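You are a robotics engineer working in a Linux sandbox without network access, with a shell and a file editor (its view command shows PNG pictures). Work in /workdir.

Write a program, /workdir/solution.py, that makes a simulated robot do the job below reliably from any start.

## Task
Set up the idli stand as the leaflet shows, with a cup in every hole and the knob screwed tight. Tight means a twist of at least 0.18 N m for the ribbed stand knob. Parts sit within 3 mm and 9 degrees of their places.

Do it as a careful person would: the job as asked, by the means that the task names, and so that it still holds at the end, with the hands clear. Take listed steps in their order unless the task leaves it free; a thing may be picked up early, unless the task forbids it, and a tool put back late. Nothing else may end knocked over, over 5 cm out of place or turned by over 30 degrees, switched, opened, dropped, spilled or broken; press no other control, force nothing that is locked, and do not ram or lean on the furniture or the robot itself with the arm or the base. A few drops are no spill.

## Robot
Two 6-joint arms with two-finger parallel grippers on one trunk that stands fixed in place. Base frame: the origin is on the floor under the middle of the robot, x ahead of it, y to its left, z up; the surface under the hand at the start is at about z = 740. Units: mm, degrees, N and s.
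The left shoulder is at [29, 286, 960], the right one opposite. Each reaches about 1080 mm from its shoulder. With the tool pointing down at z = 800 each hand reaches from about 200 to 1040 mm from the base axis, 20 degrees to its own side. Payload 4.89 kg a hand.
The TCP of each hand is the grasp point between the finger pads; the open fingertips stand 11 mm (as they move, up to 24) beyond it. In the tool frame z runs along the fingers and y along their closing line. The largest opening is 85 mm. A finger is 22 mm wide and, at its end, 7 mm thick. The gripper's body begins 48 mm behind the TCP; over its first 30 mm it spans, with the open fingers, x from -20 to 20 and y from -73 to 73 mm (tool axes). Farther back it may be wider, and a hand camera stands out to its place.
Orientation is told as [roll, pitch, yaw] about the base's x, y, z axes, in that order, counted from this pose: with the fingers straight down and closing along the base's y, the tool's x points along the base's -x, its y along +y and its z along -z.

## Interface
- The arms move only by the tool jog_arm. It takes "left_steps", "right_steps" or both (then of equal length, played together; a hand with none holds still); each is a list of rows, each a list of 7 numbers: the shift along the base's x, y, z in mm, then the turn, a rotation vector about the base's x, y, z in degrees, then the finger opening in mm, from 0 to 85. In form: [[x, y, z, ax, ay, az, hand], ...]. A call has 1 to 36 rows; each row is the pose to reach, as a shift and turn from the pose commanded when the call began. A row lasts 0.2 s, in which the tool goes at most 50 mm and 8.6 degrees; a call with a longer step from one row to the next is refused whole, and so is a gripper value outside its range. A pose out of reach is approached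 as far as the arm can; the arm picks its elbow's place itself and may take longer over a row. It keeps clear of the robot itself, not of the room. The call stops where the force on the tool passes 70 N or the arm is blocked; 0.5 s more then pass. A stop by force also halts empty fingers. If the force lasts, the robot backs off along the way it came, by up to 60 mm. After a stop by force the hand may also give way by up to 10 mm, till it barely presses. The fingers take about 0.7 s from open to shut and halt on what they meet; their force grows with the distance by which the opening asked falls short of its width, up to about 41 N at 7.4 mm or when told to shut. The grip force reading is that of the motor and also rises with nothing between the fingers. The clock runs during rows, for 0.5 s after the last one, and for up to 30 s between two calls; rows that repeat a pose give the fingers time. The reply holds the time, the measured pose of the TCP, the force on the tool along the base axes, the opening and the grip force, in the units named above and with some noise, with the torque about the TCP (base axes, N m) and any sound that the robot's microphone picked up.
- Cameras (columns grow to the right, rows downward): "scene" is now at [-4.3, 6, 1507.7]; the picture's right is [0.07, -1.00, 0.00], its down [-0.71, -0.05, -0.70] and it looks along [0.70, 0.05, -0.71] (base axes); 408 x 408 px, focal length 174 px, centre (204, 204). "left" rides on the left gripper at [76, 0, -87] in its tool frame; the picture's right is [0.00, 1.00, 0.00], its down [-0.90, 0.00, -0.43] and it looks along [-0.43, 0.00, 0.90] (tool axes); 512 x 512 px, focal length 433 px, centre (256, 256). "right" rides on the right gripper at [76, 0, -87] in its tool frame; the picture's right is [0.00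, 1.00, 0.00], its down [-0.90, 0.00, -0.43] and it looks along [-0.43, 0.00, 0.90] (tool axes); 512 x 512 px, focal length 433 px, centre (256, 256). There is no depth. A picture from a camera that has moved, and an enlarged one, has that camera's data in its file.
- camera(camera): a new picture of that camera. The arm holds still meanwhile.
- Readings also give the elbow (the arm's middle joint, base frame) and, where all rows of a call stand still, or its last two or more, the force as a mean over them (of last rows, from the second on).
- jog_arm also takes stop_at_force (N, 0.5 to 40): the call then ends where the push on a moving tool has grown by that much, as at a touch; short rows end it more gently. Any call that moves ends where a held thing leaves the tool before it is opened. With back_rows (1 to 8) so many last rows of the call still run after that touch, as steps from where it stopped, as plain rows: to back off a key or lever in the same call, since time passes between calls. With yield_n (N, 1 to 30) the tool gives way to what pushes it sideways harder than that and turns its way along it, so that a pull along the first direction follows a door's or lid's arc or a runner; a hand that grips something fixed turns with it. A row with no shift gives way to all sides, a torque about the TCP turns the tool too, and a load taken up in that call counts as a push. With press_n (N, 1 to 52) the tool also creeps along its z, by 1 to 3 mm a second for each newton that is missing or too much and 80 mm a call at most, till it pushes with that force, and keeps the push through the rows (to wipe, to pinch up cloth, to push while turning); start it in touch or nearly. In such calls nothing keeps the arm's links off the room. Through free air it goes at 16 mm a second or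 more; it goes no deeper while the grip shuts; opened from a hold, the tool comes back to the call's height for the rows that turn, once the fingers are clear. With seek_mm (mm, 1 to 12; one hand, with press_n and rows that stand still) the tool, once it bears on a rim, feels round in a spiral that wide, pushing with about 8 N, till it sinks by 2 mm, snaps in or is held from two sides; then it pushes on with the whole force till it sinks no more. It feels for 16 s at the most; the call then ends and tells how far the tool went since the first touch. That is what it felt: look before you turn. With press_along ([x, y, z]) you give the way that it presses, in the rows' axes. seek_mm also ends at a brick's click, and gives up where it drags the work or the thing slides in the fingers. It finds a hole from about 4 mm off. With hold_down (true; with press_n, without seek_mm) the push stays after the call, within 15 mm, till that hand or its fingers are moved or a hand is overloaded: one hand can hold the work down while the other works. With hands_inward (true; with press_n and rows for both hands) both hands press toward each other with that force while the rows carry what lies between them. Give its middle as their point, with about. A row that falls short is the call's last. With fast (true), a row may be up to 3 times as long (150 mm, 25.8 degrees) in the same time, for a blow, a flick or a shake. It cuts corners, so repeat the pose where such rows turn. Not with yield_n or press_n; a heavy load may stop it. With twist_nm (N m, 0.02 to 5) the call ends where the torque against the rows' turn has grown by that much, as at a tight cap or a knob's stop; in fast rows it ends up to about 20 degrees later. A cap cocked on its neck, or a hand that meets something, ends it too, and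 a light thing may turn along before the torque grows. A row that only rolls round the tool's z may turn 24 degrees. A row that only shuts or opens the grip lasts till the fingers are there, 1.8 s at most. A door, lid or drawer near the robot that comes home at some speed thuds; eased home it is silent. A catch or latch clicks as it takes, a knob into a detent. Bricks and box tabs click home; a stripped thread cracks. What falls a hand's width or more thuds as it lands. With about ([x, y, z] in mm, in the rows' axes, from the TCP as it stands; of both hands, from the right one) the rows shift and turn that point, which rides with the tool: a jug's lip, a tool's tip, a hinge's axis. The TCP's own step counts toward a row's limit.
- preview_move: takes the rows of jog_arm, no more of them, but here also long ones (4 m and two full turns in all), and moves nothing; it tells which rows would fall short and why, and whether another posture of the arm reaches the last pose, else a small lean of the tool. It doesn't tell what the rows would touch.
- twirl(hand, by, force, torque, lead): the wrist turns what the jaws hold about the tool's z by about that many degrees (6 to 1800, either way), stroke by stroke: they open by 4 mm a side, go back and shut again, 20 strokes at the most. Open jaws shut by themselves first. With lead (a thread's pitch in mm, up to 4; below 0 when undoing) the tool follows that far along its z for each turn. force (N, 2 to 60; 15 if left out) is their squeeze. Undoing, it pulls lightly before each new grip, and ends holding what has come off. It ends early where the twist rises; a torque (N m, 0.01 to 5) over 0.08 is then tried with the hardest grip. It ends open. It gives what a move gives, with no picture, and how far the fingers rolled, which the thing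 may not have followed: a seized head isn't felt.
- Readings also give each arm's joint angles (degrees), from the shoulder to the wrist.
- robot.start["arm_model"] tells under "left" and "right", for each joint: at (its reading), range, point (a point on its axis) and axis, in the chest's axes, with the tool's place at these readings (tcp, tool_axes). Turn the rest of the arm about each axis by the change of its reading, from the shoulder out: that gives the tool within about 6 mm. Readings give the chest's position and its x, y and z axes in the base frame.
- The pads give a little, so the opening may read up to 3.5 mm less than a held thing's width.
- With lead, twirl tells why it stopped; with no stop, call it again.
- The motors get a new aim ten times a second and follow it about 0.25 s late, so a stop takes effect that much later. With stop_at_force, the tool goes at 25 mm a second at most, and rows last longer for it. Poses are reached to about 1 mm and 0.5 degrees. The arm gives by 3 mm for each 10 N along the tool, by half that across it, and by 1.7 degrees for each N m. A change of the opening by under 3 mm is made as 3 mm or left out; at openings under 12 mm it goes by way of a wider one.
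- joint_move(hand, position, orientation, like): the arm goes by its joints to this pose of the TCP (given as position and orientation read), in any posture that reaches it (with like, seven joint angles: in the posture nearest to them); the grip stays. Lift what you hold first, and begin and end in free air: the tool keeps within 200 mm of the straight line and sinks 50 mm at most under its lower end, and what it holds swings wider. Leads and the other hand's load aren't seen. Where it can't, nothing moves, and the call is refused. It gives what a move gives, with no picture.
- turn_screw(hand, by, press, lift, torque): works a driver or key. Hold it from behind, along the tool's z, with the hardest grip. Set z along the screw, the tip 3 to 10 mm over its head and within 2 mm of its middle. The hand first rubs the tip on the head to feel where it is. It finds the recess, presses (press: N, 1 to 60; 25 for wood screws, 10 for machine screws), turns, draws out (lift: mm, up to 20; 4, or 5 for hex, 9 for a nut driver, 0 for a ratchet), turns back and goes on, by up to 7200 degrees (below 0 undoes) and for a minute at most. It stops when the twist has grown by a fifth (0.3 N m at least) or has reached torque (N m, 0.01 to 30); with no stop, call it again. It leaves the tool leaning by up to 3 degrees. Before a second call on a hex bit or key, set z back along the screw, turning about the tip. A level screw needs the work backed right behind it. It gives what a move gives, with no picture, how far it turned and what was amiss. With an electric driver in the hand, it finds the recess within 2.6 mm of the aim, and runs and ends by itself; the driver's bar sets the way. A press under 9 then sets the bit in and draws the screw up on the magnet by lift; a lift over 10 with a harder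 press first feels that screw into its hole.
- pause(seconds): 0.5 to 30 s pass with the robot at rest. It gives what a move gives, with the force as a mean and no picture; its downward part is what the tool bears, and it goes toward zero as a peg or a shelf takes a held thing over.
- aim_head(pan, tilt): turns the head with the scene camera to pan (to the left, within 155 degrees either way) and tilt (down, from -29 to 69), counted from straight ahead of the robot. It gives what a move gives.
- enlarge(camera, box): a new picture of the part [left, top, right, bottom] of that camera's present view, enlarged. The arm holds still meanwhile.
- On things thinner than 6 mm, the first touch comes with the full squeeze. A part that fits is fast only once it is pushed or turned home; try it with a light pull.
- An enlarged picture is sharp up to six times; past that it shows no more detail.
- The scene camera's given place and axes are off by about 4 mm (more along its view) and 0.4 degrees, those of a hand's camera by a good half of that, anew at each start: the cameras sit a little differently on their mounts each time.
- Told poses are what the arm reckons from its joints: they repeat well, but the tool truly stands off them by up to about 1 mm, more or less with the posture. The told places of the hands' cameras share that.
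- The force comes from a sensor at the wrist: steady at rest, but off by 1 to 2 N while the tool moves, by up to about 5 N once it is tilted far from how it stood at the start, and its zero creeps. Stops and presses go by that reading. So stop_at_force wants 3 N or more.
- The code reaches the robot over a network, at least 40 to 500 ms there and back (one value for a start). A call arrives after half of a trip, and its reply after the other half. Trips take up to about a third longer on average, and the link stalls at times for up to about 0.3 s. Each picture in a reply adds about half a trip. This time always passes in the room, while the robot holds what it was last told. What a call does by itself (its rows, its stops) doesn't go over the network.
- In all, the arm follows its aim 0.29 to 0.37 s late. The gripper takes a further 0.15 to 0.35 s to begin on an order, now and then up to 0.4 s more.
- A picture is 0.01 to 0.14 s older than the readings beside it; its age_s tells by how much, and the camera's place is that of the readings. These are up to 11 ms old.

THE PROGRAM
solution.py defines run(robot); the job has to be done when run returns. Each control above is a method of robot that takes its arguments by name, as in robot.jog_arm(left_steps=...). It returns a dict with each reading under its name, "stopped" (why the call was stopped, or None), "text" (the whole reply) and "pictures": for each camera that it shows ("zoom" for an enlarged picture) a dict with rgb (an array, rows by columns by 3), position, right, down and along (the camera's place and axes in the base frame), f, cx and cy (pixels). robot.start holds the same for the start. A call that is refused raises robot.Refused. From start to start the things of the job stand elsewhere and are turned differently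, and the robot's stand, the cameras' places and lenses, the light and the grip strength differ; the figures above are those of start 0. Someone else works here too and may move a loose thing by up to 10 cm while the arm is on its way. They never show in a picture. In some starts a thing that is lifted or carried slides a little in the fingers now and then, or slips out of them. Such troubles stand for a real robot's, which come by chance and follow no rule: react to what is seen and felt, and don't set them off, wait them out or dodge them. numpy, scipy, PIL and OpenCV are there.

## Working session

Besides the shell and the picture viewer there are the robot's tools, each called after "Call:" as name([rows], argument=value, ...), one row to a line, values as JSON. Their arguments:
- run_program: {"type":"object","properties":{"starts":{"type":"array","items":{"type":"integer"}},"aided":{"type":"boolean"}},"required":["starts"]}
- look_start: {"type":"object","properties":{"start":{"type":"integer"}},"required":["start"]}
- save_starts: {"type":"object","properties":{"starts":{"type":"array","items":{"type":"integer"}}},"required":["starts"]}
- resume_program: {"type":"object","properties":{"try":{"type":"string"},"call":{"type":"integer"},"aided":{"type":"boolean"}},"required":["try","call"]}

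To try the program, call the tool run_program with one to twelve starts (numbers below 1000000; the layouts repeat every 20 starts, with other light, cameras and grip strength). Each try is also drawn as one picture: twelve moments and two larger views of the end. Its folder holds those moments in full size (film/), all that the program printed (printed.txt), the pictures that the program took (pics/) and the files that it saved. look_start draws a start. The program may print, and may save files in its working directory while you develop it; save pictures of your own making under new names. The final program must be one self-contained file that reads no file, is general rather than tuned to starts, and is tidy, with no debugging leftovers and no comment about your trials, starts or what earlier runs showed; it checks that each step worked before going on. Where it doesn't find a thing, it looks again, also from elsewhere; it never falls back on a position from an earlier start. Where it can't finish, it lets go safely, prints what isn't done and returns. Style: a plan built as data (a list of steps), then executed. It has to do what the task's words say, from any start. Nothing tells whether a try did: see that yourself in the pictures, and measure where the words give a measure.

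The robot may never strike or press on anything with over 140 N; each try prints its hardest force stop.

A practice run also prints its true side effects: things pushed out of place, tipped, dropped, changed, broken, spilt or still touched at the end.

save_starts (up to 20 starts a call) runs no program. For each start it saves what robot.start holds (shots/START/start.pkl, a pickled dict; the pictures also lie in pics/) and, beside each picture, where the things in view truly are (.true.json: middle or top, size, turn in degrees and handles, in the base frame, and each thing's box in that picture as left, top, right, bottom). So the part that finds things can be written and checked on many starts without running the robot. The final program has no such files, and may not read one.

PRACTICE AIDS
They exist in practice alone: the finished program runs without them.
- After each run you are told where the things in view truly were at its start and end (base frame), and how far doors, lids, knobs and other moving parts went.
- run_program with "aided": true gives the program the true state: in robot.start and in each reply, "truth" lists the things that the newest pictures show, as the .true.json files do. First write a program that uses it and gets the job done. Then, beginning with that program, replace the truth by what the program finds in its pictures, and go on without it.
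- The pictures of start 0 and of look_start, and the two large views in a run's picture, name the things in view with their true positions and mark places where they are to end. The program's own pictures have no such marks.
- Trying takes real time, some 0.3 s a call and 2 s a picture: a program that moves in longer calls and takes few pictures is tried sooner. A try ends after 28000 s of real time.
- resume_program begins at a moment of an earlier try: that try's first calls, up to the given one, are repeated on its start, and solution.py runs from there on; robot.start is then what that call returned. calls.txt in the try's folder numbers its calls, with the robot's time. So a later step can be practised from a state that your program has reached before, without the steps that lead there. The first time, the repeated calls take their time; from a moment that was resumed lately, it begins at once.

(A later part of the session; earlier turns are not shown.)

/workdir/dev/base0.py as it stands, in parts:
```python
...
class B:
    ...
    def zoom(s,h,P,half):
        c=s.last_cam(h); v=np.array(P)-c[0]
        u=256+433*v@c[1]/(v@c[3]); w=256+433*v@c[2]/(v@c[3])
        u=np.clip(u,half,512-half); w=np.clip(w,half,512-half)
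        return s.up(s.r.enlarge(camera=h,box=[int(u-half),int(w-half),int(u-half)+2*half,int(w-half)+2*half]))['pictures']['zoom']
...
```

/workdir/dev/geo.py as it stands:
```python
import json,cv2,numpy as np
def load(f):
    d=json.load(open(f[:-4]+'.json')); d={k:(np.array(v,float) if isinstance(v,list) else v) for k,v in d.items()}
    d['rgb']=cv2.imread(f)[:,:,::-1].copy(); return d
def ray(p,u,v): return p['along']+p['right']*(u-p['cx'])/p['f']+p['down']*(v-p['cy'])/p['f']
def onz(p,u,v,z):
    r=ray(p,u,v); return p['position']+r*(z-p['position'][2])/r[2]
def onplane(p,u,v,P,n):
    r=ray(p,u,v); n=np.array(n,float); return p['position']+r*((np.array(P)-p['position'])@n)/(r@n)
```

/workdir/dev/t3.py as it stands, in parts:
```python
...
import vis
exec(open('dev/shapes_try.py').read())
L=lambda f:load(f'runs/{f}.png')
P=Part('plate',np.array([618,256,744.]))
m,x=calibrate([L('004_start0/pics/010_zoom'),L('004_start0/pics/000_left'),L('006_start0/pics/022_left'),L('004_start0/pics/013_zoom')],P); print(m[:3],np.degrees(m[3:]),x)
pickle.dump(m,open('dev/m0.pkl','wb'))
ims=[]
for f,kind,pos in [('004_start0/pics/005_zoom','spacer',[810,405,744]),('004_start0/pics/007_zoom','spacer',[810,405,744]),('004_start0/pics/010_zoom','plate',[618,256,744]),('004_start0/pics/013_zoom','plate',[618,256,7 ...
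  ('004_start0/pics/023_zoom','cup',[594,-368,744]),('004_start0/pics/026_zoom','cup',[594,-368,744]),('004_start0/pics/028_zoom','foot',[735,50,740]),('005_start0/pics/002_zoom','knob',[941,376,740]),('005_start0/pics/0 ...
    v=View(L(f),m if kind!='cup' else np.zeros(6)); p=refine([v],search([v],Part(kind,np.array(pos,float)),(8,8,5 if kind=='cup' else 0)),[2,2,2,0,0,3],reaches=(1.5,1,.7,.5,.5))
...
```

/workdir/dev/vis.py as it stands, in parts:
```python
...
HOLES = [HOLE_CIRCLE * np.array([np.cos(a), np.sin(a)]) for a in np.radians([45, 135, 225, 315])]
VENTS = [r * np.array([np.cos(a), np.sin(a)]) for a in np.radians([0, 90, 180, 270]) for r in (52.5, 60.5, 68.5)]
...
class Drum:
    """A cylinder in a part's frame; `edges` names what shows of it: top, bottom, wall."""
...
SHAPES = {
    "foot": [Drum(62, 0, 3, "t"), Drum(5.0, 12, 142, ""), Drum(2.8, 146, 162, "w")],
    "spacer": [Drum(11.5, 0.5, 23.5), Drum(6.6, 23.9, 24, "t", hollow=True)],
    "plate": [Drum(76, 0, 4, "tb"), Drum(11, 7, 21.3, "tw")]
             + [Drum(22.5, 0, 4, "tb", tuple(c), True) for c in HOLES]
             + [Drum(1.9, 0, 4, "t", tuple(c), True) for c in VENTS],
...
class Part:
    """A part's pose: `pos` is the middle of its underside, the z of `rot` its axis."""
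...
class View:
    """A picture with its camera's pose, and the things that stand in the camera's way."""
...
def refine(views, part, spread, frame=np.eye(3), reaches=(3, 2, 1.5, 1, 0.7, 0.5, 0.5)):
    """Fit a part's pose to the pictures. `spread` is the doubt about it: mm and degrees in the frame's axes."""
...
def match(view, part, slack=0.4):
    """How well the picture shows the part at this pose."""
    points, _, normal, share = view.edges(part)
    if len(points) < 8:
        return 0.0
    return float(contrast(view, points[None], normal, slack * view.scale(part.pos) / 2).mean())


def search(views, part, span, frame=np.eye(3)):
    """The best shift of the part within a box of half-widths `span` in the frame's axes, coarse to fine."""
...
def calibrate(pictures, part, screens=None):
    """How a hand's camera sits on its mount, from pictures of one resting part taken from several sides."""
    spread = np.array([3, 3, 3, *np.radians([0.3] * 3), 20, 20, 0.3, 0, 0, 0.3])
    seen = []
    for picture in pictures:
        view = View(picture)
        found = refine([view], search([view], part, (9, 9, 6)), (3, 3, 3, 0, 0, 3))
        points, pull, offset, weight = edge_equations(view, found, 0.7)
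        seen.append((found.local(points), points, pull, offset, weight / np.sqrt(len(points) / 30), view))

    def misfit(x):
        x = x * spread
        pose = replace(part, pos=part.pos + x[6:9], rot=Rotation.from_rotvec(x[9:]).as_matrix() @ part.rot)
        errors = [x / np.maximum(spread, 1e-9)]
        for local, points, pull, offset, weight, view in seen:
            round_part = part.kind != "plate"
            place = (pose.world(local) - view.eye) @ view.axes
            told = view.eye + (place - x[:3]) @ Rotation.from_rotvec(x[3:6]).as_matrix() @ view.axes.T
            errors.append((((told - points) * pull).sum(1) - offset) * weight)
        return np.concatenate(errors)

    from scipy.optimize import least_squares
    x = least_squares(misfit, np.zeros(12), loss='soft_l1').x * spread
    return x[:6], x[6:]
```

View /workdir/view/a.jpg

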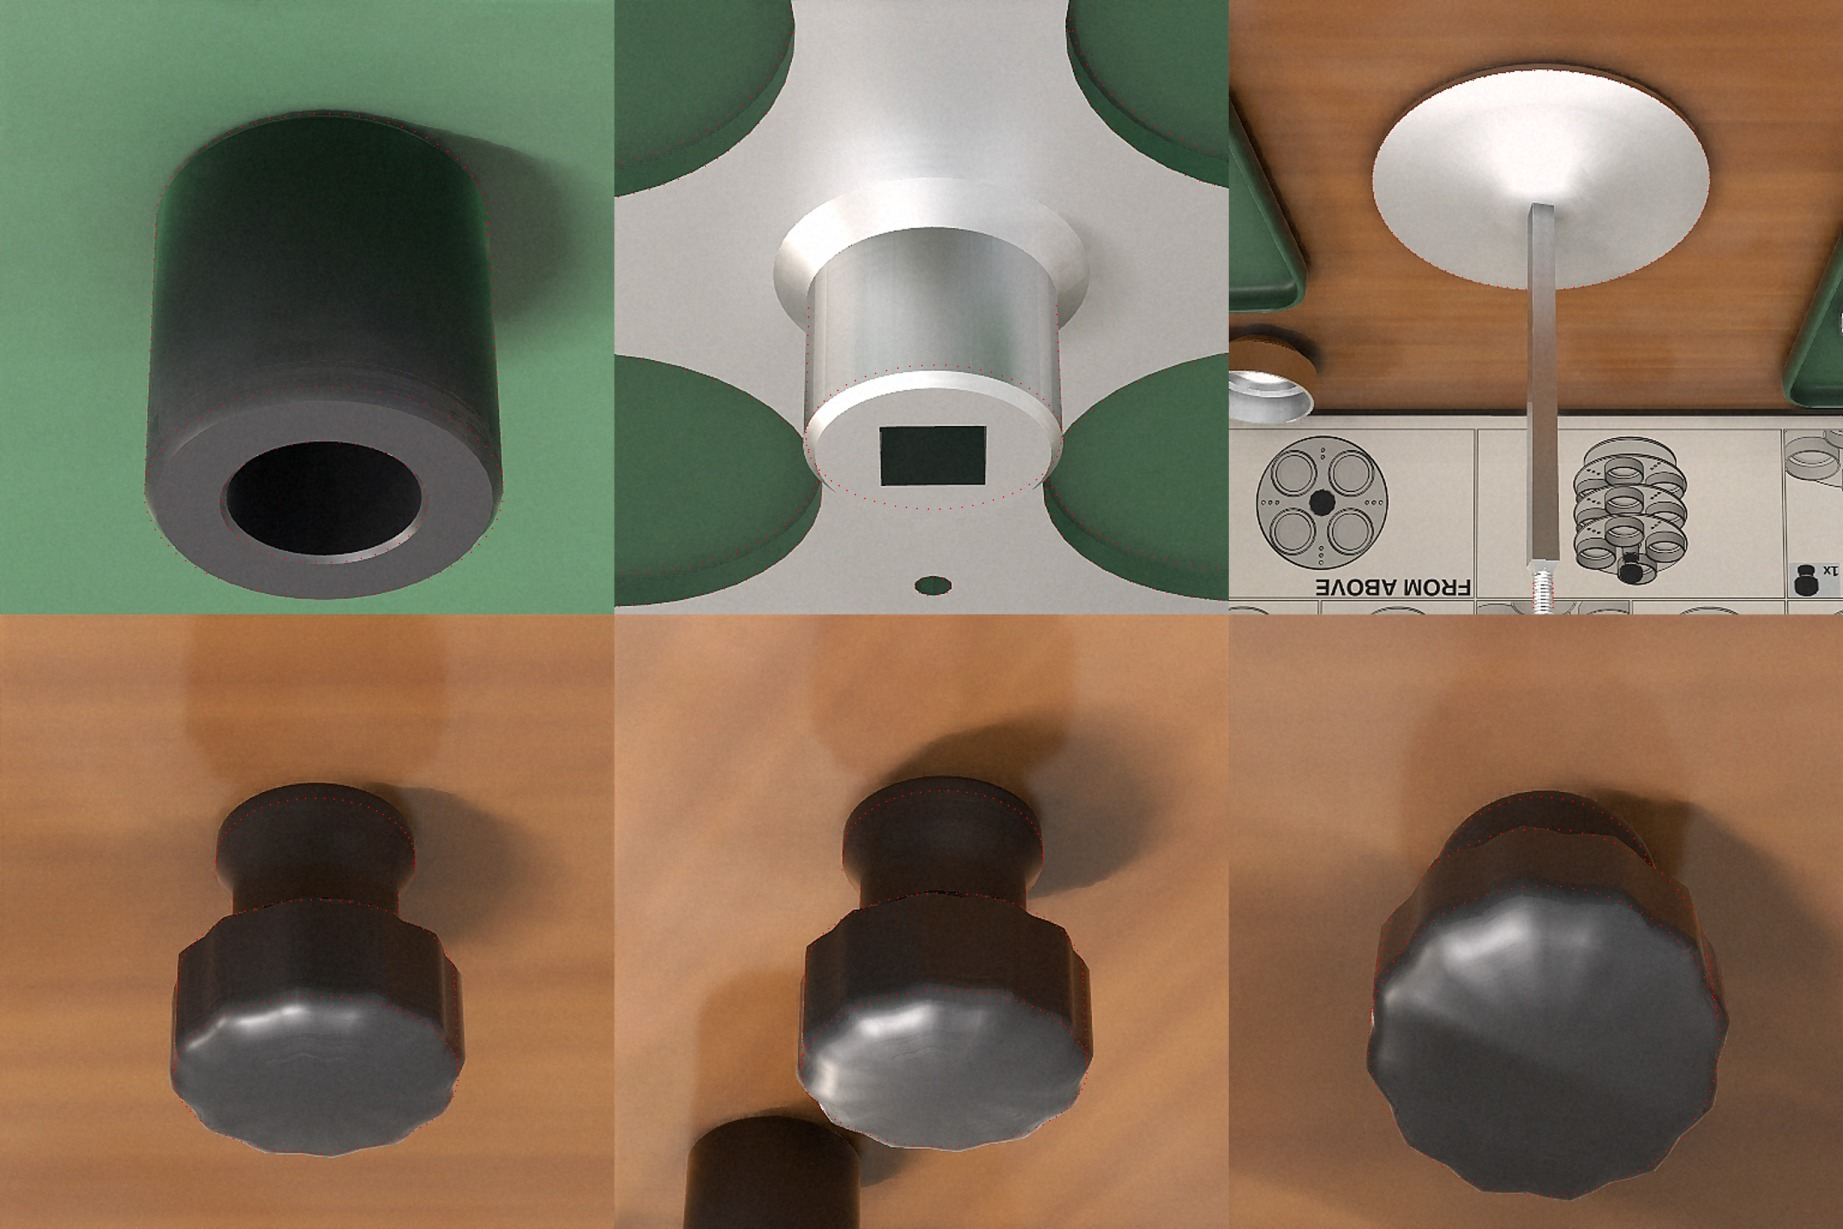

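```bash
cd /workdir; sed -i 's/20, 20, 0.3, 0, 0, 0.3\])/20, 20, 0.05, 0, 0, 0.3])/' dev/vis.py; cat > dev/shapes_try.py <<'E'
vis.SHAPES.update({
    "foot": [Drum(61.9, 0, 4, "t"), Drum(5.0, 12, 142, ""), Drum(2.8, 146, 162, "w")],
    "spacer": [Drum(11.5, 0.4, 23.6), Drum(6.7, 23.9, 24, "t", hollow=True)],
    "plate": [Drum(75.8, 0, 3, "tb"), Drum(11, 6, 21.2, "tw")]
             + [Drum(22.5, 0, 3, "tb", tuple(c), True) for c in HOLES]
             + [Drum(1.8, 0, 3, "t", tuple(c), True) for c in VENTS],
    "cup": [Drum(26, 10, 26), Drum(16, 0, 10, "")],
    "knob": [Drum(14.8, 19, 31), Drum(9, 7, 19, "w"), Drum(11, 0, 5, "bw")],
})
E
python3 dev/t3.py
cat > dev/t4.py <<'E'
import sys,pickle,glob; sys.path.insert(0,'dev')
from vis import *; from geo import load; from t1 import *
import vis
exec(open('dev/shapes_try.py').read())
L=lambda f:load(f'runs/{f}.png'); m=pickle.load(open('dev/m0.pkl','rb'))
from dataclasses import replace
def scan(kind,pos,fs,k,attr,vals):
    V=[View(L(f),m) for f in fs]; base=vis.SHAPES[kind][k]; out=[]
    p0=search(V,Part(kind,np.array(pos,float)),(6,6,0))
    for x in vals:
        vis.SHAPES[kind][k]=replace(base,**{attr:x})
        out.append(np.mean([match(v,refine([v],p0,[1,1,0,0,0,0],reaches=(1.5,1,.7,.5)),0.3) for v in V]))
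    best=vals[int(np.argmax(out))]; vis.SHAPES[kind][k]=replace(base,**{attr:best}); print(kind,k,attr,round(best,2),np.array(out))
K=['005_start0/pics/002_zoom','005_start0/pics/005_zoom','005_start0/pics/007_zoom','006_start0/pics/118_left']
for it in range(2):
    scan('knob',[942,376,740],K,0,'top',np.arange(28,34,.5)); scan('knob',[942,376,740],K,0,'bottom',np.arange(16,22,.5)); scan('knob',[942,376,740],K,0,'radius',np.arange(14.2,15.4,.15))
    scan('knob',[942,376,740],K,2,'radius',np.arange(10.4,11.6,.15))
Fo=['004_start0/pics/028_zoom','006_start0/pics/017_left','004_start0/pics/000_left']
scan('foot',[736,51,740],Fo,0,'top',np.arange(2,8,.5));scan('foot',[736,51,740],Fo,0,'radius',np.arange(61.4,62.4,.1))
for f in Fo:
    v=View(L(f),m); print(refine([v],search([v],Part('foot',np.array([736,51,740.])),(6,6,0)),[2,2,0,0,0,0]).pos)
E
python3 dev/t4.py
```

```text
[ 0.42 -1.3   1.54] [ 0.22 -0.17  0.23] [ 2.17  0.96 -0.01  0.    0.    0.  ]
005_zoom spacer [810.97 406.41 744.83] 0.54 {'0t': (-0.01, 0.6), '0b': (0.01, 0.6), '0w': (0.0, 0.7), '1t': (0.23, 0.9)}
007_zoom spacer [812.   406.14 744.37] 0.75 {'0t': (-0.0, 0.8), '1t': (0.01, 0.9)}
010_zoom plate [620.35 256.91 742.86] 0.61 {'0t': (-0.06, 0.9), '1t': (-0.88, 0.9), '2t': (-0.11, 0.9), '2b': (-0.67, 0.9), '3t': (-0.08, 0.9), '3b': (-0.59, 0.9), '4t': (-0.05, 0.9), '4b': (-0.49, 0.9), '5t': (-0.08, 0.9), '5b': (-0.63, 0.9), '6t': (-0.02, 0.9)}
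013_zoom plate [621.76 256.95 743.  ] 0.5 {'1t': (0.2, 0.5), '1w': (0.15, 0.7), '2t': (-0.16, 0.9), '2b': (-0.1, 0.4), '3t': (-0.1, 0.9), '3b': (-0.05, 0.6), '4t': (-0.02, 0.9), '4b': (0.02, 0.4), '5t': (-0.1, 0.9), '5b': (-0.06, 0.4), '6t': (-0.07, 0.9)}
023_zoom cup [ 601.15 -364.25  740.11] 0.5 {'0t': (0.17, 0.8), '0b': (-0.04, 0.6), '0w': (0.07, 0.6)}
026_zoom cup [ 595.4  -364.68  739.99] 0.8 {'0t': (-0.01, 0.9)}
028_zoom foot [735.57  51.13 742.77] 0.66 {'0t': (0.04, 0.8), '2w': (0.06, 0.5)}
002_zoom knob [943.05 376.86 740.43] 0.45 {'0t': (0.01, 0.6), '0b': (0.21, 0.7), '0w': (0.35, 0.7), '1w': (0.06, 0.8), '2b': (-0.01, 0.8), '2w': (0.02, 0.6)}
005_zoom knob [943.94 375.97 740.37] 0.44 {'0t': (0.06, 0.6), '0b': (0.13, 0.8), '0w': (0.41, 0.8), '1w': (0.03, 0.8), '2b': (-0.0, 0.8), '2w': (0.04, 0.8)}
007_zoom knob [943.16 376.69 739.87] 0.34 {'0t': (-0.09, 0.6), '0b': (0.2, 0.6), '0w': (0.38, 0.6), '2b': (-0.09, 0.7)}
017_left foot [735.67  51.61 742.27] 0.68 {'0t': (0.04, 0.8)}
022_left plate [619.66 257.08 743.76] 0.6 {'0t': (-0.03, 0.9), '0b': (0.02, 0.9), '1t': (0.18, 0.5), '1w': (-0.04, 0.5), '2t': (-0.08, 0.9), '2b': (-0.01, 0.7), '3t': (-0.09, 0.9), '3b': (-0.17, 0.6), '4t': (-0.08, 0.9), '4b': (-0.08, 0.7), '5t': (-0.06, 0.9), '5b': (-0.02, 0.7), '6t': (0.06, 0.9)}
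knob 0 top 31.0 [0.26 0.26 0.28 0.3  0.32 0.35 0.36 0.35 0.32 0.3  0.28 0.27]
knob 0 bottom 19.0 [0.3  0.3  0.31 0.32 0.33 0.34 0.36 0.34 0.33 0.31 0.3  0.3 ]
knob 0 radius 14.95 [0.28 0.3  0.32 0.34 0.36 0.38 0.38 0.37 0.34]
knob 2 radius 10.85 [0.35 0.37 0.38 0.39 0.39 0.38 0.36 0.33]
knob 0 top 31.0 [0.29 0.3  0.31 0.33 0.35 0.37 0.39 0.36 0.32 0.3  0.29 0.28]
knob 0 bottom 19.0 [0.33 0.33 0.33 0.34 0.35 0.37 0.39 0.38 0.36 0.34 0.33 0.33]
knob 0 radius 14.95 [0.28 0.3  0.32 0.35 0.37 0.39 0.38 0.37 0.34]
knob 2 radius 10.85 [0.35 0.36 0.38 0.39 0.39 0.38 0.35 0.33]
foot 0 top 6.0 [0.3  0.34 0.4  0.42 0.47 0.5  0.51 0.53 0.58 0.55 0.5  0.32]
foot 0 radius 62.0 [0.48 0.54 0.6  0.64 0.66 0.66 0.67 0.66 0.66 0.65]
[736.36  51.15 740.  ]
[735.98  51.59 740.  ]
[737.25  51.16 740.  ]
```

```bash
cd /workdir; python3 - <<'E'
import sys; sys.path.insert(0,'dev')
from geo import *
np.set_printoptions(precision=0,suppress=True)
a=load('runs/003_start0/pics/004_zoom.png'); b=load('runs/005_start0/pics/038_left.png'); k=512/480
BL=onz(a,54/3,913/3,742); BR=onz(a,1143/3,950/3,742); print(BL,BR)
print(onz(b,220*k,148*k,742), onz(b,393*k,162*k,741))
print(onplane(a,59/3,129/3,BL,[0,1,0]), onplane(b,392*k,428*k,BL,[0,1,0]),onplane(b,327*k,322*k,BL+[0,-10,0],[0,1,0]))
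def tri(p,u,q,v):
    r1,r2=ray(p,*u),ray(q,*v); t=np.linalg.lstsq(np.c_[r1,-r2],q['position']-p['position'],rcond=None)[0]; return p['position']+t[0]*r1,q['position']+t[1]*r2
print(tri(a,(59/3,129/3),b,(392*k,428*k)))
import glob,cv2
ims=[]
for s in [2,5,8,11,15,16]:
    F=sorted(glob.glob(f'runs/009_start{s}/pics/*zoom.png'))[:2]
    out=np.zeros((330,480,3),np.uint8)
    for f in F:
        p=load(f); X,Y=np.meshgrid(1390-np.arange(330)*3.,900-np.arange(480)*3.,indexing='ij')
        P=np.stack([X,Y,0*X+740],-1)-p['position']; z=P@p['along']
        u=(p['cx']+p['f']*(P@p['right'])/z-.5).astype('f'); v=(p['cy']+p['f']*(P@p['down'])/z-.5).astype('f')
        im=cv2.remap(p['rgb'][:,:,::-1],u,v,1); out=np.where(im.sum(2,keepdims=True)>0,im,out)
    ims.append(out)
cv2.imwrite('view/a.jpg',np.vstack([np.hstack(ims[:3]),np.hstack(ims[3:])]))
E
```

```text
[925. 271. 742.] [ 925. -150.  742.]
[922. 255. 742.] [1113.  259.  741.]
[1073.  271. 1003.] [1070.  271. 1006.] [1023.  261.  918.]
(array([1070.,  270., 1005.]), array([1070.,  270., 1006.]))
```

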